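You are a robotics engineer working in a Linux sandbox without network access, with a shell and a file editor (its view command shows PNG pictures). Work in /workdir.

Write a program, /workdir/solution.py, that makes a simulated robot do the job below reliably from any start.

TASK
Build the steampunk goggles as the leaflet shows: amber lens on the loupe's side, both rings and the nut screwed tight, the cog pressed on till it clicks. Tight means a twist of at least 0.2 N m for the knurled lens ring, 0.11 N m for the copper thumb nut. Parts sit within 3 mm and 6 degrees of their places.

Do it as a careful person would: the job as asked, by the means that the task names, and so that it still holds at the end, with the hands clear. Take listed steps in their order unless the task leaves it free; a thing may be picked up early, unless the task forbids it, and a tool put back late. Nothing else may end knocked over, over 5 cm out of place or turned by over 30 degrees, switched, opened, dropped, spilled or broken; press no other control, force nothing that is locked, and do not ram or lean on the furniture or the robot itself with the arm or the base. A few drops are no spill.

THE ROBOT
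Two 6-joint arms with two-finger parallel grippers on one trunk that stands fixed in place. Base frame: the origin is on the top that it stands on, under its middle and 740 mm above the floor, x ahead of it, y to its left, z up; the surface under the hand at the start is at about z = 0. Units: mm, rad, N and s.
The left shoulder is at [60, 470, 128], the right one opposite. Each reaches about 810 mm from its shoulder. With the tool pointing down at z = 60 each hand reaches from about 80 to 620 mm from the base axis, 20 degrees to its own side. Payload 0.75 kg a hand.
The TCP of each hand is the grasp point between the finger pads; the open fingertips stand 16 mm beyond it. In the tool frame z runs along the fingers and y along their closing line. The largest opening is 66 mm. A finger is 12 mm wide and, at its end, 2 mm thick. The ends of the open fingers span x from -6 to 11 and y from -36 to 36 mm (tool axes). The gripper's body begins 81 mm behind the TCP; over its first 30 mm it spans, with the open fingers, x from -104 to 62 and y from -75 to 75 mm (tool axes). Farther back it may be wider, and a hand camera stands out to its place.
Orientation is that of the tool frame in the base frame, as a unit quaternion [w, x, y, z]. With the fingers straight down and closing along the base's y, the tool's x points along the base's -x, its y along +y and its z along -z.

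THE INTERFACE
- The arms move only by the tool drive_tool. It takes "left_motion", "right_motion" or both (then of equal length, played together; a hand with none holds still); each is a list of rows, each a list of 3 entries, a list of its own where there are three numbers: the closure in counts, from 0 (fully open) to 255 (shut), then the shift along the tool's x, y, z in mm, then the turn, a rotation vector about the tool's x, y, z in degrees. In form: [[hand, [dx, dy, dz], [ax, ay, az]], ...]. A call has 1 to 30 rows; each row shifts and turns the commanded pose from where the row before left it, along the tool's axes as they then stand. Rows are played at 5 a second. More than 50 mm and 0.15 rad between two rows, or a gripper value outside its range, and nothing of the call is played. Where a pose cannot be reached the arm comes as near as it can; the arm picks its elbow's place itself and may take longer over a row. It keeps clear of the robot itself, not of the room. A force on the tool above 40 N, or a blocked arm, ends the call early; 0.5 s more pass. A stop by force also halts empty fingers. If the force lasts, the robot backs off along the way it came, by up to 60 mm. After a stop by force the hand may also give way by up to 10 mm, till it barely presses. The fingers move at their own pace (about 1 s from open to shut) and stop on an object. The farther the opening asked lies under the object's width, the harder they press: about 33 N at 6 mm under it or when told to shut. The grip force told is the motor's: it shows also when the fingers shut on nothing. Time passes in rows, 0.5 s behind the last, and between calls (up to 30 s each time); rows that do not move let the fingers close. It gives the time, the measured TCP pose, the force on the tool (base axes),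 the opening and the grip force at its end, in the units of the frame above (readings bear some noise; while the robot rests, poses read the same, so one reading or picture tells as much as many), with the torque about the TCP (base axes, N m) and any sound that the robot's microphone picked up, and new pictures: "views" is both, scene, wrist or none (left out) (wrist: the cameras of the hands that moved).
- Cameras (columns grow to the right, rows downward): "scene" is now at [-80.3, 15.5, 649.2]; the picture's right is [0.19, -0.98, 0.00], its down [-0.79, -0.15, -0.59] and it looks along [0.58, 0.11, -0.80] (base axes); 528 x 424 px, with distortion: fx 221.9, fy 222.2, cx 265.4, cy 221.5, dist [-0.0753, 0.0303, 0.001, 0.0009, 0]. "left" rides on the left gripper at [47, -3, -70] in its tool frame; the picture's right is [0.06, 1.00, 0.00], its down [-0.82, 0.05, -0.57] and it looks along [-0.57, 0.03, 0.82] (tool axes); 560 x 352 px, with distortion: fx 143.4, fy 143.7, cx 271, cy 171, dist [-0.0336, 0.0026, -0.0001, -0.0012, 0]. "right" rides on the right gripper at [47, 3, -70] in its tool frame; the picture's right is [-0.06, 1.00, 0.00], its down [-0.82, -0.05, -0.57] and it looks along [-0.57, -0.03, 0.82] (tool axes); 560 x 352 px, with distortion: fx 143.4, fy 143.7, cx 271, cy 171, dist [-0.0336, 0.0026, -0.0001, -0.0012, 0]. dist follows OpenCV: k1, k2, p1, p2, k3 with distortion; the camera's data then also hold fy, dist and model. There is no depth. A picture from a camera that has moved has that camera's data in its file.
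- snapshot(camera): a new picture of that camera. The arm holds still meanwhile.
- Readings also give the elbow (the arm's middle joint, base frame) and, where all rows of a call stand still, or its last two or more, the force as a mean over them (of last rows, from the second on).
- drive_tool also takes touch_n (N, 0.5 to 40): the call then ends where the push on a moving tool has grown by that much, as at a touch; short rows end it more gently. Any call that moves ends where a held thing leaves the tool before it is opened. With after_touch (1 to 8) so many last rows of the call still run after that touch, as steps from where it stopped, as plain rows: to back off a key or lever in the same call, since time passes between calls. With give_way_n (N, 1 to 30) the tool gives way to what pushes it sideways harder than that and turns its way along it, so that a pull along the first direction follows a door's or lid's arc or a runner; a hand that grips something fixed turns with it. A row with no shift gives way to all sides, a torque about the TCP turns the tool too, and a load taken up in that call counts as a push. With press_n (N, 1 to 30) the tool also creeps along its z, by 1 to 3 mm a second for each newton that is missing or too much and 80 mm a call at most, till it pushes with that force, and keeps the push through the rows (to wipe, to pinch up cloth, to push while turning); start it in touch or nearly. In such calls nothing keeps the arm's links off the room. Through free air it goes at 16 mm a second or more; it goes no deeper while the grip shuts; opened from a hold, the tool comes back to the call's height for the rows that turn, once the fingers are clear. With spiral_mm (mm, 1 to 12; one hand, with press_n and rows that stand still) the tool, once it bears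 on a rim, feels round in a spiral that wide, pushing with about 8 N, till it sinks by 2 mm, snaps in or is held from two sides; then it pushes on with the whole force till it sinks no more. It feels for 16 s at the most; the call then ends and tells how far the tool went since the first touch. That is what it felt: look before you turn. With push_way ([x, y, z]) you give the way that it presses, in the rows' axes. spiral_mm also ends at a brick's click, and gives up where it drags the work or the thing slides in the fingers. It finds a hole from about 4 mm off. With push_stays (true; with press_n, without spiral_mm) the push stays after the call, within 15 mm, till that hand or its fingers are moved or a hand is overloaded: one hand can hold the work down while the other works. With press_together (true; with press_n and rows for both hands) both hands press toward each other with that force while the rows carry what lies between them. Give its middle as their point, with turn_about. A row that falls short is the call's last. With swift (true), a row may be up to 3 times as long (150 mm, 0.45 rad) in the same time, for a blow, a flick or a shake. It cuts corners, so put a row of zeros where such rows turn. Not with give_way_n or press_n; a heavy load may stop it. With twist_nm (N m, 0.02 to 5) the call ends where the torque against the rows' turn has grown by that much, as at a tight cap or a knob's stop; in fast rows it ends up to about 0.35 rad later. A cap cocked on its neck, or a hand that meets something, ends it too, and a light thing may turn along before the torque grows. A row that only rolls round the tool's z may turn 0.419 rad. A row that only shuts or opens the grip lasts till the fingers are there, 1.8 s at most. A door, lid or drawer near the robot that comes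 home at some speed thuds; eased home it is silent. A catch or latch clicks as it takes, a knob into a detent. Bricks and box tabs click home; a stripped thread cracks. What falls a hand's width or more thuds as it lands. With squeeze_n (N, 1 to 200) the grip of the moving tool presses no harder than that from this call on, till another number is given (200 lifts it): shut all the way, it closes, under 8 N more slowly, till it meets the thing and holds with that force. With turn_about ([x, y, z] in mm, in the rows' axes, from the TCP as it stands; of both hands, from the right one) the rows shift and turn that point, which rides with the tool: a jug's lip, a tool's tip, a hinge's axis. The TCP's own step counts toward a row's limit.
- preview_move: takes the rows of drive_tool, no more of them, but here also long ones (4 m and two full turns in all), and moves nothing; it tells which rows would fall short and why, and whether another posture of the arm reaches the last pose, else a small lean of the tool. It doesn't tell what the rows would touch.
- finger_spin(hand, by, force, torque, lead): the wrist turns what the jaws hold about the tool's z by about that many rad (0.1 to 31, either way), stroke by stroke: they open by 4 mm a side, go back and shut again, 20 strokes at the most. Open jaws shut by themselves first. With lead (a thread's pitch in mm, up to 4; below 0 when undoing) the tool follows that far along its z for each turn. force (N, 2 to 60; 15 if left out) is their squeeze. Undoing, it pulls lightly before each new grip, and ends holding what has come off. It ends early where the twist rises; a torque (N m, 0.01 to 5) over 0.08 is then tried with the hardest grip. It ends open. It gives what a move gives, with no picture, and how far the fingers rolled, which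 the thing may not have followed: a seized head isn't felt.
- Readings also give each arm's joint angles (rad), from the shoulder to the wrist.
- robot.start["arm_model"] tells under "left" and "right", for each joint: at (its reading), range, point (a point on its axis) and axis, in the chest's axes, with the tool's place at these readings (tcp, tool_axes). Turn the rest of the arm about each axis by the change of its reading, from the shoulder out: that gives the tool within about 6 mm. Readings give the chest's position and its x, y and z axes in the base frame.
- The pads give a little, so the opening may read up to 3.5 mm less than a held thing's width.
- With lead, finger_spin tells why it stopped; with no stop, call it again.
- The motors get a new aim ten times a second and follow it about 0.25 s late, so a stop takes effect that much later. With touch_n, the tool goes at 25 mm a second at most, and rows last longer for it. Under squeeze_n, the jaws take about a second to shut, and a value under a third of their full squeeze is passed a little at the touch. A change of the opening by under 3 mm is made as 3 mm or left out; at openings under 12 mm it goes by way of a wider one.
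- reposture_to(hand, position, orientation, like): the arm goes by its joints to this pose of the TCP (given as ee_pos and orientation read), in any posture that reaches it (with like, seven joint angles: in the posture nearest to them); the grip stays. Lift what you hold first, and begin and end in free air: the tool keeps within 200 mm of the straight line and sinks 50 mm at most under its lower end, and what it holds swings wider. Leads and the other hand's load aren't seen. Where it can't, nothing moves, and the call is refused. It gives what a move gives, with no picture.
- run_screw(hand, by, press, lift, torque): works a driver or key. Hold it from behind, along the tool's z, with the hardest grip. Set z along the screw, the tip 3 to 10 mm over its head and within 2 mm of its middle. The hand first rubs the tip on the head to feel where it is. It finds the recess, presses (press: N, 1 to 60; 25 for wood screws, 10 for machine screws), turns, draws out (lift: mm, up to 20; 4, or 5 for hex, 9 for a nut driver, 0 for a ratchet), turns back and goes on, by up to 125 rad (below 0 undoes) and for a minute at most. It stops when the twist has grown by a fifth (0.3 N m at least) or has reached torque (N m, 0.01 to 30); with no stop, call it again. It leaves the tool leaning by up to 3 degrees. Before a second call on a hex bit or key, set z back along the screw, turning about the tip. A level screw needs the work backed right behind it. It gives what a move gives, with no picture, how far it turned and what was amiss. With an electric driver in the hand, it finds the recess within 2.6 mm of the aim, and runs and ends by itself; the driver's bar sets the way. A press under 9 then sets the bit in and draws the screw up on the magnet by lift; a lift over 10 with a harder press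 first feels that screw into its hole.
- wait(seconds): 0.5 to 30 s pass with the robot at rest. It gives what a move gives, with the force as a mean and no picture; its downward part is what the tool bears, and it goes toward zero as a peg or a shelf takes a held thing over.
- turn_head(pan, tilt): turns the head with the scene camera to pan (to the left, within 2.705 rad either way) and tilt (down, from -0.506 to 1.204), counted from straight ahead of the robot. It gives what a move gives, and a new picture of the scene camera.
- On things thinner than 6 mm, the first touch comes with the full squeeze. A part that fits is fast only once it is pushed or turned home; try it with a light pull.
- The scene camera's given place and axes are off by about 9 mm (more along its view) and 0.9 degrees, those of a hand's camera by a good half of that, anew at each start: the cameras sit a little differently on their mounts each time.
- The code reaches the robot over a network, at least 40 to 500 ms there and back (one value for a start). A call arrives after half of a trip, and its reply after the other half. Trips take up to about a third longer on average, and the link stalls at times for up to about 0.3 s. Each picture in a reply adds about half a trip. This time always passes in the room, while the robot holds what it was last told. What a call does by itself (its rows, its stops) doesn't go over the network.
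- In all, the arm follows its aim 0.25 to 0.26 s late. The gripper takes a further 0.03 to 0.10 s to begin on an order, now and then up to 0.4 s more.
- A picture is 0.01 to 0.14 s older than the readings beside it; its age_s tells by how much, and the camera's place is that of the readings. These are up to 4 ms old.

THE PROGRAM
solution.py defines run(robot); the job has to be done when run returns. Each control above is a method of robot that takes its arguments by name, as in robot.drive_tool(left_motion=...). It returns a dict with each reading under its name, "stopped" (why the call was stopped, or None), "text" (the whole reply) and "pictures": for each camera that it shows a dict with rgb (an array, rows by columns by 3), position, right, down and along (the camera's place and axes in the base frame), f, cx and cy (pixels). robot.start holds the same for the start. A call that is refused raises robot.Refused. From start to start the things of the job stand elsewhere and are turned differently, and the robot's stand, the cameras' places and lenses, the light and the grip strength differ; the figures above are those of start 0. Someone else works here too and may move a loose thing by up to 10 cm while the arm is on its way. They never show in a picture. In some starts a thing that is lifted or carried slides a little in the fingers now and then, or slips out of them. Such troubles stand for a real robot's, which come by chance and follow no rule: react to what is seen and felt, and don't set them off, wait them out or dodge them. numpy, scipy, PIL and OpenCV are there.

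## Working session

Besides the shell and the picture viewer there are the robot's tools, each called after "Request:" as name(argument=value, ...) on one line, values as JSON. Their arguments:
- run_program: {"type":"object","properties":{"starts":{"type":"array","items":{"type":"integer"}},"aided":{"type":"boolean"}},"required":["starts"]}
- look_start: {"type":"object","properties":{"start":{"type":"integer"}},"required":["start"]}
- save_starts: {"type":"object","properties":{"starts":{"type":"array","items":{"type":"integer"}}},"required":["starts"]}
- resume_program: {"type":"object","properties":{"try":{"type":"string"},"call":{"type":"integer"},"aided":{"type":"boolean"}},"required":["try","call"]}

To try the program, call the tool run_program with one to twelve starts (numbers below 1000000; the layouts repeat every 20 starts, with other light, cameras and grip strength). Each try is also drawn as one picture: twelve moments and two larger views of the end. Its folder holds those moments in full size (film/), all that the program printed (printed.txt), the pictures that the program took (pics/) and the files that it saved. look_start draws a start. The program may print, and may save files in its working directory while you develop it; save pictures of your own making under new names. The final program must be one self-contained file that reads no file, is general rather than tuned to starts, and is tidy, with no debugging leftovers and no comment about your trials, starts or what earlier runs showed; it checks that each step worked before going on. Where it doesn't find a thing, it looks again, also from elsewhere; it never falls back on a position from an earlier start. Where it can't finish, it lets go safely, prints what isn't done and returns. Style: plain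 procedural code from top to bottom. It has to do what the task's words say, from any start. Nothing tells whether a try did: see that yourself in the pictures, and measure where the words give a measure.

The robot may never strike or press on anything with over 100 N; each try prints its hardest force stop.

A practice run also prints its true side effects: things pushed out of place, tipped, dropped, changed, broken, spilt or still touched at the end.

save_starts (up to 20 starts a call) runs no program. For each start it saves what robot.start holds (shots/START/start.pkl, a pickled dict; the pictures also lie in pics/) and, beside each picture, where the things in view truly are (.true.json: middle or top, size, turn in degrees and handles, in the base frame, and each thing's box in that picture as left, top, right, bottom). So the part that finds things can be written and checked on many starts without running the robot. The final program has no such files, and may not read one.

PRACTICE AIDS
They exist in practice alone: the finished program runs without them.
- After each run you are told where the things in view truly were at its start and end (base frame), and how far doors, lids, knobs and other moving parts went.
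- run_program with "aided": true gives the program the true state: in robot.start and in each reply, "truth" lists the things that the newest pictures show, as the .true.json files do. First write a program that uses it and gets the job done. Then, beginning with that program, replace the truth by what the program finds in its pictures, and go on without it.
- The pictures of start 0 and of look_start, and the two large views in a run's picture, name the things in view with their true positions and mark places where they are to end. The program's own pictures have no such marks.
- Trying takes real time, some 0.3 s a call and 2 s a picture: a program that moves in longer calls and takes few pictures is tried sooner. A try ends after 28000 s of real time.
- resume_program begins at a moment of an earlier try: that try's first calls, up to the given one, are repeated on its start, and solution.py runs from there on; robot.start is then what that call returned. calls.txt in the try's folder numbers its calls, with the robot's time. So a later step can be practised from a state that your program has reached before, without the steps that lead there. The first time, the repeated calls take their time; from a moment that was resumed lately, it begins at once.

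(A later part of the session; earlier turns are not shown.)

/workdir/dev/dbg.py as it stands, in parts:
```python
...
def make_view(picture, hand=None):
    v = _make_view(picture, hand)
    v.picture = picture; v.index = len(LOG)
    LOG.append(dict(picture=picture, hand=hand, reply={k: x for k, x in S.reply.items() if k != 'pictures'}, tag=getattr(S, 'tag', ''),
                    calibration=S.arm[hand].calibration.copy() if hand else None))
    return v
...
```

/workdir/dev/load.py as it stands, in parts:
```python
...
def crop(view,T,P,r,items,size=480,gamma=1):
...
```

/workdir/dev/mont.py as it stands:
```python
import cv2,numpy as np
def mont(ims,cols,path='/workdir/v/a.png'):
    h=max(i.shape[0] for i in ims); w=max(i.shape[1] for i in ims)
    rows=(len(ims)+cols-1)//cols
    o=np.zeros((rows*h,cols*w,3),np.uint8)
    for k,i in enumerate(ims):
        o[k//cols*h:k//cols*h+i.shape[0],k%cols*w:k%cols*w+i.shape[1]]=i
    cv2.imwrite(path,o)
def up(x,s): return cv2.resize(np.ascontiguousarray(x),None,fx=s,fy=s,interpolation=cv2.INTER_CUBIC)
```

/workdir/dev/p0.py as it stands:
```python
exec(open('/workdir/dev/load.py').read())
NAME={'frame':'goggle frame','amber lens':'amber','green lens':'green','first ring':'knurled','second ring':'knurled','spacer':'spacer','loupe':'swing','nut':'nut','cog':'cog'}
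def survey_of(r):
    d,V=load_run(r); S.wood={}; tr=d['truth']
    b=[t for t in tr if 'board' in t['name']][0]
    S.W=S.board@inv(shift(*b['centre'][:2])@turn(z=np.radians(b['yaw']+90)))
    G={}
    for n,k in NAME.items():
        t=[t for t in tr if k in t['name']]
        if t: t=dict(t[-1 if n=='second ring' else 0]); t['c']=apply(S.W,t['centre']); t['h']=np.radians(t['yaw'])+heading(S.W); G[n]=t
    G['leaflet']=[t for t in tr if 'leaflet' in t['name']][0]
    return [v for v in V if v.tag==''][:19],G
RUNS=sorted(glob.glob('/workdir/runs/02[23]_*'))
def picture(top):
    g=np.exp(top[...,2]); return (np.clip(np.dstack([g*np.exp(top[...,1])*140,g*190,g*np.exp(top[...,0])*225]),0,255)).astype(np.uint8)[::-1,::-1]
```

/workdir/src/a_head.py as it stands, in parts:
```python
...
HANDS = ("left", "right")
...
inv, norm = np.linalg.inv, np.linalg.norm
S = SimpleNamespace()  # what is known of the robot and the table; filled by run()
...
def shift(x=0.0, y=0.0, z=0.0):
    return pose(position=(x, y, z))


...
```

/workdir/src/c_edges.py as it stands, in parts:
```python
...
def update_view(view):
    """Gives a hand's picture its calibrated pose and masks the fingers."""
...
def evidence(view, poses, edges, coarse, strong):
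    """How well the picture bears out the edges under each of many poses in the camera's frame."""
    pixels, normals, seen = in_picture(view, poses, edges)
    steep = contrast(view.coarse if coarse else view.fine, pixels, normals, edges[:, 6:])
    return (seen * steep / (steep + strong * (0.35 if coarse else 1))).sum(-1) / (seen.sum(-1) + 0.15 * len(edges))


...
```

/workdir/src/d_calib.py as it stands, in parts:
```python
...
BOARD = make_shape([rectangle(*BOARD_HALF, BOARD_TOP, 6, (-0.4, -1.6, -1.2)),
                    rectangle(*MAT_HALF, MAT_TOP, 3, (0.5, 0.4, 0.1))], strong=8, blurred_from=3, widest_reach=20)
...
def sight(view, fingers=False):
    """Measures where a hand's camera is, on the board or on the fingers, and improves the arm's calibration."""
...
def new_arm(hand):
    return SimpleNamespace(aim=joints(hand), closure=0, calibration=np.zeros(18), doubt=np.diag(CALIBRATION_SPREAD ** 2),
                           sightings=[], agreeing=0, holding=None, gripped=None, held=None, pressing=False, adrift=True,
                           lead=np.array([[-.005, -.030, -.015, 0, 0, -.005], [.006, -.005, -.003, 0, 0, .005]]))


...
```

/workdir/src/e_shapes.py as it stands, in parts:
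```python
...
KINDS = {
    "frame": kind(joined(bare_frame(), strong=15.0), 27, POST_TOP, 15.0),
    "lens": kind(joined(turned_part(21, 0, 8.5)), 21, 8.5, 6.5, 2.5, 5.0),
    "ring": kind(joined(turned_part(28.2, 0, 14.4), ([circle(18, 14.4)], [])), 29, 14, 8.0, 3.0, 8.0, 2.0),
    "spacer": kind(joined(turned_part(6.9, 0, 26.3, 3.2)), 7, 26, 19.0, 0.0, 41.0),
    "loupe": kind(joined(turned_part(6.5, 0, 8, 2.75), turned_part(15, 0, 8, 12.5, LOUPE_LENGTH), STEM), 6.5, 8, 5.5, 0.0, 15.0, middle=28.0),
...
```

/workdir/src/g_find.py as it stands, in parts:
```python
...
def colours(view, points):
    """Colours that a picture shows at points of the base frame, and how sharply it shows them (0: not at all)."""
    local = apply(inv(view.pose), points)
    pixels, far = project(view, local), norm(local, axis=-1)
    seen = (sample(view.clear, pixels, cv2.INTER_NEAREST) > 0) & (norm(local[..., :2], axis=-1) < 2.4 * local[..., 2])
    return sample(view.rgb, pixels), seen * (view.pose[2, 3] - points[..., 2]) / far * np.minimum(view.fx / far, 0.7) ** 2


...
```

```bash
cd /workdir && ls dev runs; cat dev/build.sh dev/dbg.py dev/load.py dev/show.py
```

```text
dev:
base0.py
build.sh
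c1.py
c2.py
c3.py
c4.py
c5.py
c6.py
dbg.py
e1.py
e2.py
e3.py
e4.py
e5.py
e6.py
e7.py
e8.py
e9.py
f1.py
k1.py
k2.py
k3.py
k4.py
k5.py
kin.py
lib3.py
load.py
map.py
mont.py
p0.py
p1.py
p10.py
p11.py
p12.py
p13.py
p14.py
p15.py
p16.py
p2.py
p3.py
p4.py
p5.py
p6.py
p7.py
p8.py
p9.py
q1.py
q10.py
q11.py
q2.py
q3.py
q4.py
q5.py
q6.py
q7.py
q8.py
q9.py
show.py
t1.py
t2.py
v1.py
v2.py
v3.py
vis0.py
x5.py

runs:
002_start2
003_start2
004_start2
005_start17
005_start2
005_start4
005_start9
006_start2
007_start2
007_start5
008_start2
009_start2
010_start2
011_start2
012_start2
013_start2
014_start2
015_start22
016_start22
017_start22
018_start22
019_start22
020_start22
021_start22
022_start100
022_start101
022_start103
022_start104
022_start105
022_start106
022_start107
022_start108
022_start109
022_start110
023_start102
023_start111
023_start112
023_start113
023_start114
023_start115
023_start116
023_start117
023_start118
023_start119
024_start200
024_start201
024_start202
024_start203
024_start205
024_start207
024_start209
024_start213
024_start216
024_start219
#!/bin/bash
# usage: build.sh dev | final | experiment.py
cd /workdir
if [ "$1" = final ]; then
  cat src/[a-z]_*.py | grep -v '# DEBUG$' | sed -e 's/left = \(lower(.*\)  # DEBUGVAR/\1/' -e 's/\(\w*\), out = \(.*\), \[\]  # DEBUGVAR/\1 = \2/' > solution.py
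elif [ "$1" = dev ]; then (cat src/[a-z]_*.py; echo "experiment = run"; cat dev/dbg.py) > solution.py
else (cat src/[a-z]_*.py; echo "job = run"; cat dev/dbg.py $1) > solution.py; fi
python3 -m py_compile solution.py
# ---- development helpers
import pickle, time
np.set_printoptions(precision=2, suppress=True, linewidth=170)
DEG = np.array([1, 1, 1, 57.3, 57.3, 57.3])
LOG = []
DBG = open('debug.txt', 'w')
_make_view = make_view
def make_view(picture, hand=None):
    v = _make_view(picture, hand)
    v.picture = picture; v.index = len(LOG)
    LOG.append(dict(picture=picture, hand=hand, reply={k: x for k, x in S.reply.items() if k != 'pictures'}, tag=getattr(S, 'tag', ''),
                    calibration=S.arm[hand].calibration.copy() if hand else None))
    return v
def dump(**more):
    state = {k: v for k, v in vars(S).items() if k not in ('robot', 'views', 'scene', 'reply', 'random')}
    pickle.dump(dict(log=LOG, state=state, truth=S.robot.start.get('truth'), **more), open('log.pkl', 'wb'))
def extra(r):
    return [l for l in r['text'].split('\n') if not l.startswith(('left_', 'right_', 'chest', 'head', 'clock', 'left joints', 'right joints', 'truth', 'stops so far'))]
TRUTH_NAME = {'frame':'goggle frame','amber lens':'amber goggle lens','green lens':'green goggle lens','first ring':'knurled lens ring','second ring':'knurled lens ring',
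  'spacer':'black loupe spacer','loupe':'swing loupe','nut':'copper thumb nut','cog':'silver brow cog'}
def from_truth():
    tr = S.robot.start['truth']
    b = [t for t in tr if 'board' in t['name']][0]
    W = S.board @ inv(shift(*b['centre'][:2]) @ turn(z=np.radians(b['yaw'] + 90)))
    S.W = W; S.parts = new_parts(); S.frame = S.parts['frame']
    for n, p in S.parts.items():
        t = [t for t in tr if t['name'] == TRUTH_NAME[n]][-1 if n == 'second ring' else 0]
        p.pose = W @ shift(*t['centre'][:2], t['foot_top_z'][0]) @ turn(z=np.radians(t['yaw']))
        if n == 'loupe': p.pose = p.pose @ shift(-28)
        if n == 'frame': p.pose = p.pose @ turn(z=np.pi/2)
    t = [t for t in tr if 'leaflet' in t['name']][0]
    S.leaflet = W @ shift(*t['centre'][:2]) @ turn(z=np.radians(t['yaw'] + 90))
def say(*a):
    print(f"{S.reply['clock']:.0f}s", *a, file=DBG, flush=True)
def state(h):
    r = S.reply
    return f"F{np.array(r[h+'_ft_force'])} M{np.array(r[h+'_ft_torque'])} w{r[h+'_gripper_width']} g{r[h+'_grip_force']} {extra(r)}"
def save_state():
    pickle.dump({k: v for k, v in vars(S).items() if k not in ('robot', 'views', 'scene', 'reply')}, open(f'state_{getattr(S, "tag", "")}.pkl', 'wb'))
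def run(robot):
    try:
        experiment(robot)
    except Exception:
        import traceback; print(traceback.format_exc()[-1500:])
    finally:
        dump()
import sys,glob,pickle,time,json
sys.path.insert(0,'/workdir/dev')
for _f in sorted(glob.glob('/workdir/src/[a-z]_*.py')): exec(compile(open(_f).read(),_f,'exec'))
from mont import *
np.set_printoptions(precision=2,suppress=True,linewidth=170)
S.random=np.random.default_rng(0)
DEG=np.array([1,1,1,57.3,57.3,57.3])
def overlay(view,items,s=3,box=None,gamma=1):
    im=up((255*(view.rgb[:,:,::-1]/255)**gamma).astype(np.uint8),s)
    for k,(shape,T) in enumerate(items):
        px,_,seen=in_picture(view,T,outline(shape,inv(T)[:3,3]))
        for u in px[seen]: cv2.circle(im,tuple(int(round(x*16)) for x in ((u+.5)*s-.5)),12,[(255,255,0),(0,255,0),(255,0,255)][k%3],-1,cv2.LINE_AA,4)
    if box is not None:
        x0,y0,x1,y1=[int(v*s) for v in box]; o=np.zeros((y1-y0,x1-x0,3),np.uint8)
        a=im[max(y0,0):max(y1,0),max(x0,0):max(x1,0)]; o[max(-y0,0):max(-y0,0)+a.shape[0],max(-x0,0):max(-x0,0)+a.shape[1]]=a; im=o
    return im
def load_run(path, calibrated='final'):
    d=pickle.load(open(path+'/log.pkl','rb'))
    for k,v in d['state'].items(): setattr(S,k,v)
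    views=[]
    for e in d['log']:
        S.reply=e['reply']; v=make_view(e['picture'],e['hand']); v.tag=e['tag']; v.entry=e; views.append(v)
    return d,views
def ray(view,px):
    K=np.array([[view.fx,0,view.cx],[0,view.fy,view.cy],[0,0,1]])
    u=cv2.undistortPointsIter(np.array(px,float).reshape(-1,1,2),K,np.array(view.distortion,float),None,None,(3,50,1e-9)).reshape(-1,2)
    return np.c_[u,np.ones(len(u))]@view.pose[:3,:3].T
def crop(view,T,P,r,items,size=480,gamma=1):
    c=apply(inv(view.pose)@T,P); px=project(view,c); rad=r*view.fx/max(c[2],1)
    s=size/2/rad
    M=np.array([[s,0,size/2-s*px[0]],[0,s,size/2-s*px[1]]])
    im=cv2.warpAffine((255*(view.rgb[:,:,::-1]/255)**gamma).astype(np.uint8),M,(size,size),flags=cv2.INTER_CUBIC)
    for k,(shape,Ts) in enumerate(items):
        Tc=inv(view.pose)@Ts
        p,_,seen=in_picture(view,Tc,outline(shape,inv(Tc)[:3,3]))
        for u in p[seen]: cv2.circle(im,tuple(int(round(x*16)) for x in (M@np.r_[u,1])),16,[(255,255,0),(0,255,0),(255,0,255)][k%3],-1,cv2.LINE_AA,4)
    return im
import sys,pickle; sys.path.insert(0,'/workdir/dev')
from mont import *
d=pickle.load(open(sys.argv[1]+'/log.pkl','rb')); sel=sys.argv[2]; s=float(sys.argv[3]) if len(sys.argv)>3 else 1.5; cols=int(sys.argv[4]) if len(sys.argv)>4 else 4
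ims=[]
for i,e in enumerate(d['log']):
    if (sel[0].isdigit() and i in eval('['+sel+']')) or (not sel[0].isdigit() and any(t in e['tag'] for t in sel.split(','))):
        im=e['picture']['rgb'][:,:,::-1]; im=up(im[40:260,130:420] if e['hand'] else im[100:320,120:410],s)
        cv2.putText(im,f"{i} {e['tag']} {e['reply']['clock']:.0f}s",(4,16),0,.5,(255,255,255),2);cv2.putText(im,f"{i} {e['tag']} {e['reply']['clock']:.0f}s",(4,16),0,.5,(0,0,0),1); ims.append(im)
mont(ims[-24:],cols)
```

```bash
cd /workdir && cat dev/q7.py dev/p6.py; cat > dev/r1.py <<'EOF'
# replays the first survey's calibration from scratch
exec(open('/workdir/dev/load.py').read())
say=lambda *a: None
for path in sorted(glob.glob('runs/02[234]_*')):
    d=pickle.load(open(path+'/log.pkl','rb'))
    for k,v in d['state'].items(): setattr(S,k,v)
    out=[]
    for hand in HANDS:
        es=[]
        for e in d['log'][1:]:
            if e['hand'] is None or e['tag']: break
            if e['hand']==hand: es.append(e)
        S.reply=es[0]['reply']; final=S.arm[hand].calibration; S.arm[hand]=new_arm(hand); S.random=np.random.default_rng(0)
        t=time.time(); views=[]; flags=''
        for e in es:
            S.reply=e['reply']; views.append(make_view(e['picture'],hand))
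            if len(views)<=4: sight(views[-1],fingers=True)
            flags+='+' if sight(views[-1]) else '-'
        for v in views:
            if not any(s.q is v.q for s in S.arm[hand].sightings): flags+='p' if sight(v) else 'm'
        for v in views: update_view(v)
        ev=[evidence(v,(inv(v.pose)@S.board)[None],BOARD.edges,False,BOARD.strong)[0] for v in views]
        out.append(f"{hand[0]} {flags:16s} agree {S.arm[hand].agreeing:2d} ev {np.mean(ev):.2f} min {np.min(ev):.2f} {time.time()-t:.1f}s foot {S.arm[hand].calibration[12:15].round(0)}")
    print(path[5:],' | '.join(out),flush=True)
EOF
python3 dev/r1.py
```

```text
exec(open('/workdir/dev/load.py').read())
for run in sorted(glob.glob('runs/024_*')):
    d=pickle.load(open(f'{run}/log.pkl','rb'))
    for k,v in d['state'].items(): setattr(S,k,v)
    for h in HANDS:
        arm=S.arm[h]; all_=arm.sightings; f=lambda c: apply(mount(h,c),[0,0,0])
        fs=[s for s in all_ if s.q is None]; full=arm.calibration.copy()
        arm.sightings=[s for s in all_ if s.q is not None][:60]
        recalibrate(h); recalibrate(h)
        res=np.array([untwist(inv(s.pose)@predicted(h,s,arm.calibration)) for s in arm.sightings])
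        print(run[-3:],h[0],'fingers',fs[1].pose[:3,3].round(1),'board-fingers',(f(arm.calibration)-fs[1].pose[:3,3]).round(1),'sd',np.sqrt(np.diag(arm.doubt))[6:9].round(1),'res',np.median(abs(res),axis=0)[:3].round(2),'joint',(57.3*arm.calibration[:6]).round(1), 'foot',arm.calibration[12:15].round(1))
exec(open('/workdir/dev/p0.py').read())
import sys
RUNS=sorted(RUNS,key=lambda r:int(r.split('start')[-1]))
for n in map(int,sys.argv[1:]):
    V,G=survey_of(RUNS[n-100]); S.parts=new_parts(); S.frame=S.parts['frame']; L={}
    def say(_,name,p,q,c): L.setdefault(name,[]).append((q+c,q,p))
    t0=time.time(); find_parts(V); out=[]
    for k,p in S.parts.items():
        if p.pose is None: out.append(k+' NONE'); continue
        T=p.pose; c=apply(T,[p.middle,0,p.height/2]); t=min([G[k]]+([G['first ring'],G['second ring']] if 'ring' in k else []),key=lambda t:norm(t['c']-c)); d=c-t['c']
        others=[m for m,q,x in L[k] if norm(x-T[:3,3])>25 and not('ring' in k and min(norm(x-G[r]['c']) for r in('first ring','second ring'))<15)]
        bad=norm(d[:2])>2.5 or abs(d[2])>1.6 or abs(np.degrees(np.arccos(T[2,2]))-t['tilt'])>4.5 or (k in('frame','loupe') and abs(wrap(heading(T)-t['h']-(k=='frame')*np.pi/2))>.05)
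        out.append(f"{k[:3]} {max(L[k],key=lambda l:l[0])[0]:.2f}/{max(others,default=0):.2f}"+(f" **d{d} t{np.degrees(np.arccos(T[2,2])):.0f}/{t['tilt']}**" if bad else ''))
    print(n,' '.join(out),round(time.time()-t0,1),flush=True)
022_start100 l +++++++++        agree  9 ev 0.59 min 0.46 0.8s foot [-10.   5.   3.] | r +++++++++        agree  9 ev 0.58 min 0.48 0.8s foot [-4.  4.  1.]
022_start101 l +++++++++        agree  9 ev 0.57 min 0.50 0.7s foot [8. 8. 2.] | r +++++++++        agree  9 ev 0.60 min 0.55 0.8s foot [10.  6.  0.]
022_start103 l +++++++++        agree  9 ev 0.56 min 0.45 0.7s foot [ 5. -1.  0.] | r +++++++++        agree  9 ev 0.57 min 0.48 0.7s foot [ 1. -1.  1.]
022_start104 l +++++++++        agree  9 ev 0.53 min 0.42 0.8s foot [8. 5. 1.] | r +++++++++        agree  9 ev 0.54 min 0.43 0.8s foot [4. 3. 1.]
022_start105 l +++++++++        agree  9 ev 0.61 min 0.54 0.8s foot [-6.  3.  1.] | r +++++++++        agree  9 ev 0.58 min 0.48 0.9s foot [0. 4. 1.]
022_start106 l +++++++++        agree  9 ev 0.55 min 0.47 0.9s foot [20.  7.  1.] | r +++++++++        agree  9 ev 0.59 min 0.51 0.8s foot [19.  3. -0.]
022_start107 l +++++++++        agree  9 ev 0.58 min 0.46 0.8s foot [ 5. -6.  1.] | r +++++++++        agree  9 ev 0.55 min 0.47 0.8s foot [-0. -6.  1.]
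022_start108 l +++++++++        agree  9 ev 0.56 min 0.46 0.8s foot [18.  1.  3.] | r +++++++++        agree  9 ev 0.61 min 0.53 0.8s foot [ 7. -3. -2.]
022_start109 l +++++++++        agree  9 ev 0.58 min 0.48 0.8s foot [  4. -11.   1.] | r +++++++++        agree  9 ev 0.57 min 0.49 0.8s foot [  1. -17.   2.]
022_start110 l +++++++++        agree  9 ev 0.56 min 0.45 0.8s foot [ 4.  6. -2.] | r +++++++++        agree  9 ev 0.56 min 0.48 0.7s foot [-0.  5.  0.]
023_start102 l +++++++++        agree  9 ev 0.63 min 0.53 0.8s foot [-3.  9.  0.] | r +++++++++        agree  9 ev 0.61 min 0.48 0.8s foot [-2. 10.  1.]
023_start111 l +++++++++        agree  9 ev 0.57 min 0.44 0.8s foot [10. -4.  0.] | r +++++++++        agree  9 ev 0.59 min 0.50 0.8s foot [-1. -3. -2.]
023_start112 l +++++++++        agree  9 ev 0.57 min 0.49 0.8s foot [ 5. -1.  0.] | r +++++++++        agree  9 ev 0.58 min 0.51 0.8s foot [ 5.  0. -0.]
023_start113 l +++++++++        agree  9 ev 0.64 min 0.56 0.8s foot [-10.   8.  -1.] | r +++++++++        agree  9 ev 0.64 min 0.56 0.8s foot [-2. 10.  1.]
023_start114 l +++++++++        agree  9 ev 0.58 min 0.52 0.8s foot [-5.  7.  2.] | r +++++++++        agree  9 ev 0.57 min 0.50 0.8s foot [-1.  6.  1.]
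023_start115 l +++++++++        agree  9 ev 0.60 min 0.51 0.8s foot [-8.  8.  0.] | r +++++++++        agree  9 ev 0.59 min 0.49 0.8s foot [-5.  8.  1.]
023_start116 l +++++++++        agree  9 ev 0.57 min 0.48 0.7s foot [ 2. -1.  2.] | r +++++++++        agree  9 ev 0.58 min 0.51 0.8s foot [-9. -1.  0.]
023_start117 l +++++++++        agree  9 ev 0.61 min 0.51 0.8s foot [-4. -2.  1.] | r +++++++++        agree  9 ev 0.61 min 0.52 0.8s foot [-4. -1. -1.]
023_start118 l +++++++++        agree  9 ev 0.59 min 0.47 0.8s foot [ 7. -0.  2.] | r +++++++++        agree  9 ev 0.57 min 0.46 0.8s foot [ 6. -3.  1.]
023_start119 l +++++++++        agree  9 ev 0.59 min 0.46 0.7s foot [ 5. 10.  1.] | r +++++++++        agree  9 ev 0.60 min 0.54 0.8s foot [10. 11. -1.]
024_start200 l ++++++++++       agree 10 ev 0.59 min 0.48 0.8s foot [ 8. -4.  1.] | r ++++++++++       agree 10 ev 0.57 min 0.48 0.8s foot [ 9. -8.  0.]
024_start201 l +++-++++++m      agree  9 ev 0.53 min 0.34 0.9s foot [-1. -8.  2.] | r ++++++++++       agree 10 ev 0.53 min 0.41 0.8s foot [  3. -11.   1.]
024_start202 l ++++++++++       agree 10 ev 0.62 min 0.51 0.9s foot [-6.  2.  4.] | r ++++++++++       agree 10 ev 0.61 min 0.48 0.8s foot [-11.   2.  -1.]
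024_start203 l ++++++++++       agree 10 ev 0.53 min 0.42 0.9s foot [ 0.  2. -0.] | r +++-++++++m      agree  9 ev 0.53 min 0.36 0.9s foot [1. 2. 1.]
024_start205 l ++++++++++       agree 10 ev 0.60 min 0.45 0.8s foot [ 4. 10.  1.] | r ++++++++++       agree 10 ev 0.59 min 0.48 0.9s foot [10.  9.  1.]
024_start207 l ++++++++++       agree 10 ev 0.57 min 0.44 0.9s foot [-5. -1. -0.] | r ++++++++++       agree 10 ev 0.57 min 0.46 0.9s foot [-5. -0.  1.]
024_start209 l +++-------mmmmmmm agree  3 ev 0.27 min 0.02 1.0s foot [ -4. -16.  -8.] | r ++++++++++       agree 10 ev 0.58 min 0.48 0.8s foot [6. 8. 2.]
024_start213 l +++-++++++m      agree  9 ev 0.59 min 0.30 0.9s foot [-4. -6. -2.] | r ++++++++++       agree 10 ev 0.62 min 0.50 0.8s foot [-2. -7. -1.]
024_start216 l ++++++++++       agree 10 ev 0.57 min 0.45 0.8s foot [ 7. 12.  1.] | r ++++++++++       agree 10 ev 0.56 min 0.41 0.8s foot [-2. 10.  0.]
024_start219 l ++++++++++       agree 10 ev 0.56 min 0.38 0.8s foot [-3.  8.  0.] | r ++++++++++       agree 10 ev 0.59 min 0.49 0.8s foot [ 4.  8. -1.]
```

```bash
cd /workdir && cat dev/q9.py dev/q10.py; grep -h " held" runs/024_*/debug.txt | awk '{print}' | wc -l; grep " held green" runs/024_start203/debug.txt; cat runs/024_start200/debug.txt | cut -c1-200 | grep -v "^[0-9]*s     " | head -150
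```

```text
exec(open('/workdir/dev/load.py').read())
import re
def nums(s): return [float(x) for x in re.findall(r'-?\d+\.?\d*(?:e-?\d+)?',s)]
ims=[];seen=0
for run in sorted(glob.glob(f'runs/{sys.argv[1]}_*')):
    if run.endswith('202'): continue
    d=pickle.load(open(f'{run}/log.pkl','rb'))
    for k,v in d['state'].items(): setattr(S,k,v)
    clocks=np.array([e['reply']['clock'] for e in d['log']]); prev=None
    for l in open(run+'/debug.txt'):
        if ' gripped' in l: prev=None
        m=re.match(r'(\d+)s  held (.*?) (\[.*)',l)
        if not m: continue
        n=nums(m[3]); i=int(abs(clocks-float(m[1])).argmin())
        if n[10]>n[9]+.08 and prev is not None and 'frame' not in m[2] and (norm([n[3],n[5]])>2 or abs(n[7])>5) and not ('lens' in m[2] and -17<n[7]<-9):
            pair=[]
            for j in (prev,i):
                e=d['log'][j]; S.reply=e['reply']; v=make_view(e['picture'],e['hand']); v.pose=mount(e['hand'])
                pair.append(crop(v,np.eye(4),[2,0,13],34 if 'ring' in m[2] or 'lens' in m[2] else 20,[],170,.8))
            im=np.hstack(pair+[np.full((170,6,3),255,np.uint8)]); im[::17,:,:]//=2
            cv2.putText(im,f'{run[-3:]} {m[2][:3]} x{n[3]:.1f} z{n[5]:.1f} r{n[7]:.0f} {n[9]}/{n[10]}',(3,12),0,.42,(255,255,255),1); ims.append(im)
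        prev=i
print(len(ims)); mont(ims[:28],4)
import re,sys,glob,collections
import numpy as np
np.set_printoptions(precision=1,suppress=True,linewidth=200)
def nums(s): return [float(x) for x in re.findall(r'-?\d+\.?\d*(?:e-?\d+)?',s)]
D=collections.defaultdict(list); Lw=collections.defaultdict(list); Se=collections.defaultdict(list)
for r in sorted(glob.glob(f'runs/{sys.argv[1]}_*')):
    if r.endswith('202'): continue
    first=False
    for l in open(r+'/debug.txt'):
        if ' gripped' in l: first=True
        m=re.match(r'(\d+)s  held (.*?) (\[.*)',l)
        if m: k=m[2].split()[-1]
        if m and first:
            n=nums(m[3]); first=False
            D[k].append(f"{n[3]:.1f}"+(f"(z{n[5]:.0f} r{n[7]:.0f})" if n[10]>n[9]+.08 else ''))
        if ' lowered' in l: Lw[k].append(l.split()[2])
        if ' seated' in l: n=nums(l)[1:]; Se[l.split('[')[0].split()[-1]].append(f"{np.hypot(n[0],n[1]):.1f}/{n[2]:.1f}/{n[-1]:.2f}")
for k in D: print(k,' '.join(D[k]),'\n   L:',' '.join(Lw[k]),'\n   S:',' '.join(Se[k]))
299
208s  held green lens [ 1.97  0.14 18.4 ] [-0.56  0.13  0.01  0.01 -0.07  0.04] [0.8  0.81]
215s  held green lens [ 1.7   0.17 22.68] [-0.67  0.15  4.29 -0.01 -1.73  0.5 ] [0.34 0.7 ]
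222s  held green lens [ 1.84  0.03 22.65] [ 0.25 -0.12 -0.03  0.05 -0.58  0.02] [0.64 0.64]
80s FOUND {'fra': (304, 64, 10, 0), 'amb': (165, 213, 8, 22), 'gre': (296, -111, 10, 0), 'fir': (233, 226, 9, 0), 'sec': (207, 332, 6, 11), 'spa': (73, -19, 7, 88), 'lou': (123, -117, 0, 0), 'nut': (3
80s PLAN frame left 4.3 [254.  28.  10.] 0.0
104s frame seen [-0.08  0.01 -0.43  0.11 -0.16  0.01] 0.52
112s  gripped [-0.53  0.77  0.46] F[-3.5  8.9  1.3] M[-0.21 -0.12  0.03] w52.4 g33.1 []
113s  held frame [-37.31   0.37  26.86] [-0.05  0.01 -0.02  0.21 -0.12 -0.62] [0.52 0.54]
118s  held frame [-36.97   0.44  26.66] [ 0.34  0.15 -0.1   0.14 -0.31 -0.48] [0.48 0.5 ]
127s  set down 0.0 F[-3.3  5.1  5.1] M[ 0.09 -0.26  0.14] w52.4 g33.4 []
132s  frame 0.6 [ 0.07 -0.03  0.08  0.21  0.01 -0.03] 0.48
132s PLAN amber lens left 3.8 seat 0.4
144s amber lens seen [ 0.14 -0.24 -0.6  -0.52  2.58  0.  ] 0.79
149s  gripped [ 0.13  0.28 -0.01] F[-1.1 -1.   2.6] M[0.11 0.02 0.09] w40.5 g33.8 []
150s  held amber lens [-1.37  0.13 20.77] [-0.42  0.12 -0.05 -0.06 -0.4  -0.19] [0.84 0.88]
157s  held amber lens [-1.31  0.14 20.78] [-0.37  0.13 -0.05 -0.07 -0.36 -0.2 ] [0.76 0.79]
157s  frame 0.6 [ 0.24 -0.55  0.01  0.02  0.08  0.15] 0.53
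165s  held amber lens [-1.47  0.13 20.83] [-0.58  0.12 -0.02 -0.05 -0.05 -0.14] [0.79 0.81]
165s  frame 0.6 [ 0.17  0.15 -0.03  0.   -0.03 -0.18] 0.51
172s  hover [-0.04 -0.54  0.35]
176s  lowered -1.9 [-0.35 -0.94  1.85] F[-0.9 -1.  -1.8] M[-0.08 -0.01  0.17] w40.5 g32.6 []
181s  frame 0.6 [-0.04 -0.31 -0.03  0.06 -0.12 -0.01] 0.58
181s  seated amber lens [-0.11 -0.06  0.09 -0.08 -0.06 -0.  ] 0.91
181s PLAN green lens right 1.8 seat 0.0
199s green lens seen [-0.13  0.4   0.01 -0.28 -0.09 -0.  ] 0.69
210s  gripped [ 0.1  -0.02 -0.58] F[2.5 3.1 0.6] M[-0.05 -0.05  0.12] w40.5 g32.7 []
211s  held green lens [ 1.71 -0.11 19.57] [-0.44 -0.09 -0.01 -0.02  0.22 -0.  ] [0.73 0.73]
217s  held green lens [ 1.78  0.04 19.6 ] [-0.33  0.06  0.02  0.02 -0.02  0.  ] [0.61 0.66]
217s  frame 0.6 [-0.61 -0.12 -0.89 -0.08 -0.08  0.1 ] 0.5
223s  held green lens [ 3.1  -0.22 19.65] [  2.79  -0.18   0.27   0.05 -14.7    0.53] [0.44 0.59]
223s  frame 0.6 [ 0.05  0.16 -1.45 -0.02 -0.02  0.01] 0.45
223s  frame 2 [ 0.05  0.22 -1.54  0.03 -0.03 -0.  ] 0.45
223s  frame 5 [ 0.06  0.2  -1.51  0.03 -0.04  0.02] 0.45
243s  hover [1.46 1.76 2.78]
248s  lowered 1.6 [ 1.45  1.27 -1.6 ] F[-2.5 -6.8 21.3] M[-0.24 -0.34 -0.01] w40.5 g33.0 []
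256s  held green lens [ 0.21  0.01 20.76] [-3.38  0.16  1.21 -0.02  3.88  2.64] [0.55 0.72]
256s  frame 0.6 [-1.21 -0.69 -0.01  0.02 -0.12 -0.28] 0.22
256s  frame 2 [-1.42 -3.52 -1.78  0.27 -0.15 -0.84] 0.49
273s  hover [2.44 3.46 3.86]
275s  lowered -1.5 [1.22 0.8  1.46] F[ 3.4  6.5 12.6] M[-0.33  0.12  0.24] w40.5 g32.9 []
281s  frame 0.6 [-0.26 -2.41 -1.1   0.12 -0.16 -1.12] 0.35
281s  frame 2 [-0.01 -2.65 -1.31  0.19 -0.32 -1.54] 0.43
281s  frame 5 [-0.33 -2.72 -0.88  0.1  -0.35 -2.2 ] 0.35
281s  seated green lens [-0.67 -1.16 -1.69  0.88  0.03 -0.  ] 0.67
281s PLAN first ring left 0.2 seat 0.01
295s first ring seen [-1.25 -1.79 -0.19  0.1  -0.3  -0.  ] 0.16
Looking again: the first ring is not where it was.
295s TROUBLE the first ring is not where it was
379s FOUND {'fra': (253, 21, 10, 0), 'fir': (231, 214, 9, 0), 'sec': None, 'spa': (65, -50, 8, 89), 'lou': (121, -118, 0, 0), 'nut': (304, -248, 9, 0), 'cog': (241, -147, 9, 0)}
379s PLAN first ring left 0.2 seat 0.0
401s first ring seen [ 1.52  0.35 -0.39 -0.09 -0.84  0.  ] 0.67
408s  gripped [ 0.74 -0.06  0.57] F[ 0.3 -2.4  5.7] M[0.24 0.03 0.04] w55.8 g33.0 []
409s  held first ring [ 0.91  0.06 20.84] [-1.06  0.07 -0.08  0.03 -1.15  0.  ] [0.51 0.54]
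416s  held first ring [ 0.98  0.07 20.86] [-1.04  0.1  -0.06  0.13 -0.77  0.01] [0.52 0.56]
416s  frame 0.6 [ 0.54  1.23 -0.73 -0.1  -0.06 -0.28] 0.54
423s  held first ring [ 0.85  0.07 20.82] [-1.1   0.09 -0.1   0.1  -1.23  0.01] [0.58 0.63]
423s  frame 0.6 [-1.35  1.44 -0.88 -0.18 -0.35 -0.47] 0.54
425s  hover [-0.17  0.28 -0.57]
434s  lowered -1.0 [ 0.05 -0.52  1.01] F[-2.7  7.4  6.6] M[-0.13 -0.03  0.13] w55.8 g32.5 []
440s  frame 0.6 [-0.07  0.94 -0.63 -0.11 -0.06 -0.21] 0.48
440s  frame 2 [-0.12  0.97 -0.56 -0.07 -0.05 -0.26] 0.48
440s  frame 5 [-0.1   0.97 -0.59 -0.07 -0.05 -0.25] 0.48
440s  seated first ring [-0.7   0.75  1.76  0.91  0.99 -0.  ] 0.65
Looking again: the second ring is not found.
440s TROUBLE the second ring is not found
524s FOUND {'fra': (254, 24, 10, 0), 'sec': (208, 328, 5, 9), 'spa': (393, -72, 9, 90), 'lou': (122, -118, 0, 0), 'nut': (305, -247, 9, 0), 'cog': (242, -147, 9, 0)}
524s PLAN second ring left 0.4 seat 0.0
545s second ring seen [ 0.95  4.59 -4.37  8.72 -0.55 -0.  ] 0.61
Looking again: the fingers do not get round the second ring.
561s TROUBLE the fingers do not get round the second ring
644s FOUND {'fra': (255, 24, 10, 0), 'sec': (208, 332, 1, 1), 'spa': (395, -72, 9, 89), 'lou': (122, -118, 0, 0), 'nut': (306, -248, 9, 0), 'cog': (243, -147, 9, 0)}
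644s PLAN second ring left 0.2 seat 0.0
671s second ring seen [ 1.12  0.76 -1.    1.22 -0.26 -0.  ] 0.6
676s  gripped [ 0.87 -0.23  0.92] F[ 1.2 -2.8  3.8] M[ 0.19 -0.11  0.08] w55.8 g32.8 []
677s  held second ring [ 1.29 -0.12 20.22] [-0.66 -0.09 -0.06  0.15 -0.91  0.  ] [0.48 0.51]
684s  held second ring [ 1.37 -0.2  20.27] [-0.62 -0.19 -0.02  0.02 -0.67 -0.01] [0.5  0.51]
684s  frame 0.6 [ 0.26  0.4  -1.22 -0.23  0.05 -0.11] 0.47
684s  frame 2 [ 0.27  0.43 -1.26 -0.21  0.02 -0.12] 0.47
684s  frame 5 [ 0.28  0.43 -1.26 -0.21  0.02 -0.12] 0.46
691s  held second ring [ 1.14 -0.14 20.28] [-0.8  -0.13 -0.    0.04 -1.   -0.01] [0.6  0.62]
691s  frame 0.6 [-0.12  1.12  0.19  0.01 -0.03  0.16] 0.51
700s  hover [0.2  0.04 0.29]
711s  lowered -0.9 [0.03 0.13 0.88] F[-0.2  1.9  8.5] M[-0.08 -0.21  0.2 ] w55.8 g32.6 []
716s  frame 0.6 [-0.9   2.09  0.66  0.22 -0.05 -0.03] 0.47
716s  frame 2 [-0.97  2.29  0.81  0.3  -0.   -0.  ] 0.48
716s  frame 5 [-1.    2.31  0.8   0.27  0.    0.02] 0.47
716s  seated second ring [-0.2   0.27  0.9   0.36  0.27 -0.  ] 0.61
751s hold 7.1 F[ 0.2  3.2 11.3] M[ 0.14 -0.09  0.09] w0.0 g25.0 []
757s  frame 0.6 [ 0.65 -2.08  0.45  0.13  0.08 -0.05] 0.56
770s  regrip [ 0.9  -0.3  -0.56] F[ 1.7 -1.8  0.2] M[-0.03 -0.09  0.09] w56.1 g33.2 []
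788s  stroke 0.8:0.15 1.6:0.13 2.4:0.16 3.2:0.20 4.0:0.15 4.8:0.14 5.5:0.13 [-0.05 -0.29  2.02]
799s  frame 0.6 [ 0.85 -0.54  0.73  0.08  0.09 -0.02] 0.58
815s  regrip [ 0.75  0.46 -1.17] F[ 2.5 -4.   1.5] M[ 0.14  0.31 -0.05] w55.8 g33.2 []
843s  stroke 6.3:0.19 6.5:0.16 6.8:0.14 7.0:0.16 7.3:0.18 7.5:0.18 7.8:0.14 8.0:0.16 8.3:0.17 8.5:0.09 8.8:0.15 9.0:0.14 9.3:0.15 9.5:0.36 9.6:0.42 9.7:0.52 9.8:0.54 [-1.48 -0.81  1.01]
855s  frame 0.6 [ 1.34  1.37  0.22  0.01  0.07 -0.59] 0.46
855s  frame 2 [ 1.51  1.52  0.38  0.07  0.01 -0.63] 0.47
855s  frame 5 [ 1.52  1.53  0.39  0.07  0.   -0.63] 0.47
855s  seated second ring [ 0.45  0.2   0.94  0.42  0.09 -0.  ] 0.6
882s hold 6.7 F[ 1.6 -5.5 14.7] M[-0.16  0.33  0.03] w0.0 g19.1 []
895s  frame 0.6 [-1.67 -2.02  0.84 -0.29 -0.18  0.03] 0.54
906s  regrip [ 0.51 -0.45  0.83] F[0.9 3.4 2.2] M[-0.02  0.12  0.11] w55.8 g33.0 []
924s  stroke 0.8:0.13 1.6:0.11 2.4:0.20 3.2:0.17 4.0:0.14 4.8:0.14 5.5:0.16 [-0.04 -0.62  3.43]
936s  frame 0.6 [ 0.16  1.51  0.88 -0.17  0.01 -0.  ] 0.57
948s  regrip [ 0.65 -0.14  0.04] F[-1.9 -2.6  0.1] M[ 0.03 -0.07  0.14] w55.8 g32.8 []
974s  stroke 6.3:0.21 6.5:0.13 6.8:0.13 7.0:0.17 7.3:0.15 7.5:0.16 7.8:0.21 8.1:0.12 8.3:0.15 8.6:0.15 8.8:0.14 9.1:0.20 9.3:0.42 9.4:0.53 9.5:0.48 9.5:0.99 [ 2.6  -1.37  2.45]
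988s  frame 0.6 [-1.14  1.85  1.25  0.14  0.02 -2.1 ] 0.51
988s  seated first ring [-0.15 -0.08  0.35 -0.39 -0.41 -0.  ] 0.72
988s PLAN spacer right 3.2 [310.81 -30.81  16.9 ] 0.01
1003s spacer seen [ 1.28  0.57 -0.4   0.26 -0.39 -0.  ] 0.47
1010s  gripped [-0.44  0.06  0.48] F[ 7.1  8.1 -0.4] M[-0.01  0.1   0.05] w12.2 g33.2 []
1012s  held spacer [-16.45   1.1    5.83] [ -0.6    0.05   2.55   0.01 -25.74  -3.28] [0.48 0.83]
1018s  held spacer [-16.31   1.05   5.83] [ 0.14  0.01  0.   -0.01 -0.02  0.19] [0.62 0.61]
1025s  set down 5.4 F[-1.4 -3.1 12.9] M[-0.36  0.19  0.11] w12.2 g32.8 []
1032s PLAN spacer right 4.2 [317.99 -42.01  11.51] 0.63
1049s spacer seen [ 5.57  1.99  1.49  2.11 -1.35 -0.  ] 0.69
1058s  gripped [-0.38  0.1  -0.03] F[7.3 7.5 0.2] M[-0.04 -0.06  0.1 ] w12.2 g32.5 []
1059s  held spacer [18.31  0.65 27.37] [-0.61  0.02  4.26 -0.02  8.09  2.44] [0.48 0.62]
1068s  held spacer [16.34  0.66 27.38] [-1.92 -0.06 -0.04 -0.   -0.16  0.24] [0.82 0.88]
1082s  set down 10.8 F[-2.4 -6.   6.5] M[0.03 0.51 0.18] w12.2 g33.4 []
1090s PLAN spacer right 0.7 seat 0.0
Looking again: row 9 steps farther than a row can; nothing moved.
1092s TROUBLE row 9 steps farther than a row can; nothing moved
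Looking again: the right hand was held up: out of reach.
1101s TROUBLE the right hand was held up: out of reach
Looking again: the right hand was held up: out of reach.
1103s TROUBLE the right hand was held up: out of reach
Looking again: the right hand was held up: out of reach.
1105s TROUBLE the right hand was held up: out of reach
Looking again: the right hand was held up: out of reach.
1107s TROUBLE the right hand was held up: out of reach
Looking again: the right hand was held up: out of reach.
1109s TROUBLE the right hand was held up: out of reach
Looking again: the right hand was held up: out of reach.
1111s TROUBLE the right hand was held up: out of reach
Looking again: the right hand was held up: out of reach.
1113s TROUBLE the right hand was held up: out of reach
Traceback (most recent call last):
  File "solution.py", line 1704, in run
    experiment(robot)
    ~~~~~~~~~~^^^^^^^
  File "solution.py", line 1660, in run
    clear_hands()
    ~~~~~~~~~~~^^
  File "solution.py", line 1626, in clear_hands
    park(hand)
    ~~~~^^^^^^
  File "solution.py", line 626, in park
    move(hand, hand_down([270, 450 * SIDE[hand], 220]))
    ~~~~^^^^^^^^^^^^^^^^^^^^^^^^^^^^^^^^^^^^^^^^^^^^^^^
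  File "solution.py", line 233, in move
    raise Trouble(f"the {hand} hand was held up: {early}")
<run_path>.Trouble: the right hand was held up: out of reach
```

```bash
cd /workdir && ls runs/024_start200; grep -i "spacer" runs/024_start200/debug.txt | head -24 | cut -c1-200; ls shots | head -30; python3 - <<'EOF'
import json,glob
for f in glob.glob('/workdir/shots/*0/pics/*scene*.true.json')+glob.glob('/workdir/shots/0/*scene*.true.json'):
    for t in json.load(open(f)):
        if 'spacer' in t['name']: print(f,t)
EOF
```

```text
calls.txt
debug.txt
film
film.png
log.pkl
pics
printed.txt
solution.py
80s     spacer [390.74 -72.09   7.98] 0.59 0.12
80s     spacer [ 162.12 -423.51    7.89] 0.22 -0.05
80s     spacer [ 114.75 -406.09    7.78] 0.19 0.12
80s     spacer [ 72.63 -18.55   7.49] 0.63 0.1
80s     spacer [146.68 420.43   5.31] 0.39 0.03
379s     spacer [392.3  -72.01   8.08] 0.61 0.12
379s     spacer [   2.18 -382.08    0.  ] 0.0 0.03
379s     spacer [ 96.17 372.81   7.95] 0.27 0.01
379s     spacer [ 65.37 -50.01   7.69] 0.73 0.08
524s     spacer [393.26 -71.88   9.41] 0.57 0.16
524s     spacer [ 149.57 -404.87    6.18] 0.2 -0.01
524s     spacer [   1.35 -391.96    0.  ] 0.0 0.08
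524s     spacer [149.93 415.04   6.52] 0.27 0.11
644s     spacer [394.67 -72.2    8.78] 0.54 0.16
644s     spacer [39.3  77.23  0.  ] 0.0 0.18
644s     spacer [   1.76 -389.4     0.  ] 0.0 0.12
644s     spacer [34.38 81.92  0.  ] 0.0 0.12
644s     spacer [ 47.31 -79.29   0.  ] 0.0 0.12
988s PLAN spacer right 3.2 [310.81 -30.81  16.9 ] 0.01
1003s spacer seen [ 1.28  0.57 -0.4   0.26 -0.39 -0.  ] 0.47
1012s  held spacer [-16.45   1.1    5.83] [ -0.6    0.05   2.55   0.01 -25.74  -3.28] [0.48 0.83]
1018s  held spacer [-16.31   1.05   5.83] [ 0.14  0.01  0.   -0.01 -0.02  0.19] [0.62 0.61]
1032s PLAN spacer right 4.2 [317.99 -42.01  11.51] 0.63
1049s spacer seen [ 5.57  1.99  1.49  2.11 -1.35 -0.  ] 0.69
0
1
10
11
12
13
14
15
16
17
18
19
2
3
4
5
6
7
8
9Traceback (most recent call last):
  File "<stdin>", line 4, in <module>
TypeError: string indices must be integers, not 'str'
```

```bash
cd /workdir && cat dev/p0.py; python3 - <<'EOF'
import json,glob,numpy as np
rows=[]
for n in range(20):
    f=glob.glob(f'/workdir/shots/{n}/**/*scene*.true.json',recursive=True)[0]
    d=json.load(open(f))
    if n==0: print(type(d), list(d.keys()) if isinstance(d,dict) else '')
    L=d if isinstance(d,list) else [v for v in d.values() if isinstance(v,list)][0]
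    print(n,' '.join(f"{t['name'].split()[-1][:4]}({t['centre'][0]:.0f},{t['centre'][1]:.0f})" for t in L if 'centre' in t and not any(k in t['name'] for k in('pin','leaflet','mat'))))
EOF
```

```text
exec(open('/workdir/dev/load.py').read())
NAME={'frame':'goggle frame','amber lens':'amber','green lens':'green','first ring':'knurled','second ring':'knurled','spacer':'spacer','loupe':'swing','nut':'nut','cog':'cog'}
def survey_of(r):
    d,V=load_run(r); S.wood={}; tr=d['truth']
    b=[t for t in tr if 'board' in t['name']][0]
    S.W=S.board@inv(shift(*b['centre'][:2])@turn(z=np.radians(b['yaw']+90)))
    G={}
    for n,k in NAME.items():
        t=[t for t in tr if k in t['name']]
        if t: t=dict(t[-1 if n=='second ring' else 0]); t['c']=apply(S.W,t['centre']); t['h']=np.radians(t['yaw'])+heading(S.W); G[n]=t
    G['leaflet']=[t for t in tr if 'leaflet' in t['name']][0]
    return [v for v in V if v.tag==''][:19],G
RUNS=sorted(glob.glob('/workdir/runs/02[23]_*'))
def picture(top):
    g=np.exp(top[...,2]); return (np.clip(np.dstack([g*np.exp(top[...,1])*140,g*190,g*np.exp(top[...,0])*225]),0,255)).astype(np.uint8)[::-1,::-1]
<class 'dict'> ['time_s', 'things']
0 fram(297,70) lens(289,-105) lens(156,218) spac(397,-65) loup(141,-99) ring(226,232) ring(200,339) nut(299,-230) cog(236,-128) boar(271,14) brus(582,690) brus(575,699)
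1 fram(343,-124) lens(401,174) lens(244,152) spac(330,67) loup(234,-276) ring(373,276) ring(154,265) nut(266,-350) cog(202,-34) boar(270,-25)
2 fram(220,25) lens(371,-33) lens(154,209) spac(283,-33) loup(181,-205) ring(308,256) ring(170,290) nut(338,-208) cog(128,-192) boar(220,25)
3 fram(357,77) lens(381,264) lens(196,267) spac(277,-152) loup(185,-33) ring(354,398) ring(226,38) nut(281,-234) cog(244,-230) boar(269,75)
4 fram(315,-21) lens(423,58) lens(220,67) spac(387,-291) loup(146,-208) ring(361,157) ring(210,231) nut(340,-372) cog(226,-198) boar(270,-75)
5 fram(220,25) lens(294,89) lens(205,252) spac(375,-5) loup(183,-276) ring(312,283) ring(104,302) nut(275,-265) cog(144,77) boar(220,25) brus(532,690) brus(525,699) glas(547,703)
6 fram(299,-80) lens(295,193) lens(209,93) spac(313,-218) loup(219,-289) ring(306,288) ring(194,284) nut(306,-288) cog(150,-146) boar(270,-25)
7 fram(358,-35) lens(290,196) lens(150,144) spac(384,118) loup(188,-258) ring(276,288) ring(160,277) nut(390,-257) cog(200,-47) boar(270,-25)
8 fram(270,-25) lens(317,-178) lens(170,105) spac(346,-272) loup(115,-198) ring(317,158) ring(126,248) nut(260,-372) cog(199,-243) boar(220,-75)
9 fram(192,-67) lens(200,124) lens(120,155) spac(279,-205) loup(159,-241) ring(206,278) ring(81,232) nut(308,-312) cog(115,-183) boar(170,-25)
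10 fram(314,50) lens(423,-197) lens(220,155) spac(406,-75) loup(240,-194) ring(342,288) ring(156,246) nut(389,-315) cog(173,-200) boar(270,-25)
11 fram(328,-75) lens(419,157) lens(192,165) spac(305,-231) loup(162,-208) ring(315,291) ring(182,245) nut(502,-261) cog(183,-109) boar(266,-30)
12 fram(193,-15) lens(330,219) lens(131,133) spac(204,-126) loup(125,-249) ring(216,343) ring(104,333) nut(325,-262) cog(111,-127) boar(170,25)
13 fram(170,-25) lens(250,-2) lens(156,136) spac(244,-172) loup(152,-324) ring(271,277) ring(53,271) nut(311,-286) cog(108,-66) boar(170,-25)
14 fram(297,-150) lens(406,-25) lens(232,120) spac(407,77) loup(230,7) ring(261,211) ring(150,159) nut(405,-308) cog(211,-64) boar(266,-39)
15 fram(254,20) lens(337,223) lens(182,121) spac(339,-187) loup(115,-125) ring(311,331) ring(150,330) nut(230,-233) cog(175,-71) boar(217,29)
16 fram(249,-129) lens(335,98) lens(170,155) spac(318,8) loup(197,-308) ring(287,238) ring(137,246) nut(296,-347) cog(110,-239) boar(220,-25)
17 fram(350,-98) lens(276,69) lens(198,151) spac(369,-195) loup(245,-191) ring(332,297) ring(238,268) nut(298,-327) cog(211,-290) boar(270,-25)
18 fram(329,-85) lens(390,122) lens(301,157) spac(398,-250) loup(178,-278) ring(309,233) ring(220,245) nut(366,-402) cog(187,-84) boar(270,-75)
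19 fram(281,-35) lens(330,139) lens(198,78) spac(327,-229) loup(108,-217) ring(328,301) ring(116,168) nut(330,-271) cog(150,-291) boar(220,-25)
```

```bash
cd /workdir && cat > dev/r2.py <<'EOF'
exec(open('/workdir/dev/load.py').read())
d=pickle.load(open('runs/024_start200/log.pkl','rb'))
for k,v in d['state'].items(): setattr(S,k,v)
V=[]
for e in d['log'][:21]:
    S.reply=e['reply']
    if e['hand']: S.arm[e['hand']].calibration=[x for x in d['log'][:21] if x['hand']==e['hand']][-1]['calibration']
    V.append(make_view(e['picture'],e['hand']))
T=shift(72.6,-18.5,7.5)
vs=sorted([v for v in V if v.hand],key=lambda v:-colours(v,T[None,None,:3,3]+[0,0,15])[1][0,0])[:6]
mont([crop(v,T,[0,0,0],70,[(KINDS['spacer'].shape,T)],400) for v in vs],3)
EOF
python3 dev/r2.py
```

```text
(no output)
```

View /workdir/v/a.png

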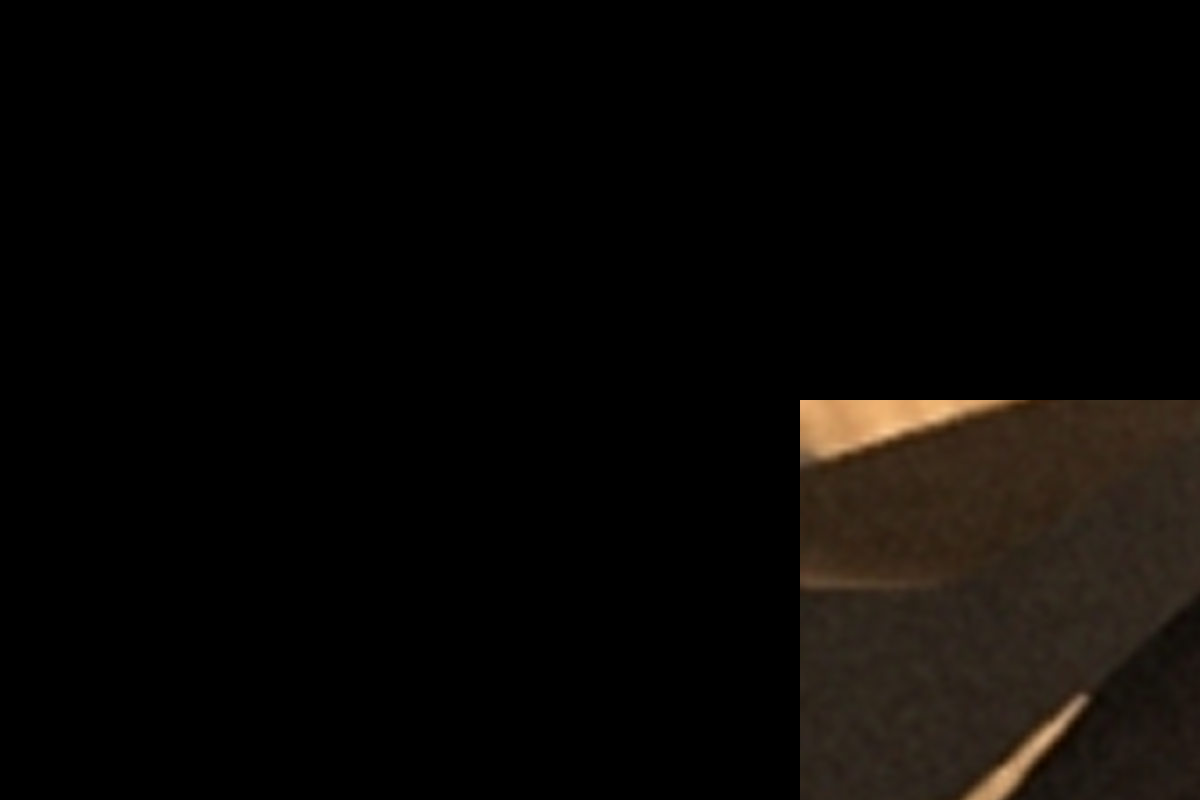

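```bash
cd /workdir && python3 dev/show.py runs/024_start200 spacer 1.6 4; tail -12 runs/024_start200/calls.txt | cut -c1-260
```

```text
676 1104.2 s drive_tool
677 1105.2 s drive_tool
678 1106.2 s drive_tool
679 1107.2 s drive_tool
680 1108.3 s drive_tool
681 1109.3 s drive_tool
682 1110.3 s drive_tool
683 1111.3 s drive_tool
684 1112.3 s drive_tool
685 1113.4 s drive_tool
686 1114.4 s drive_tool
687 1115.4 s drive_tool
```

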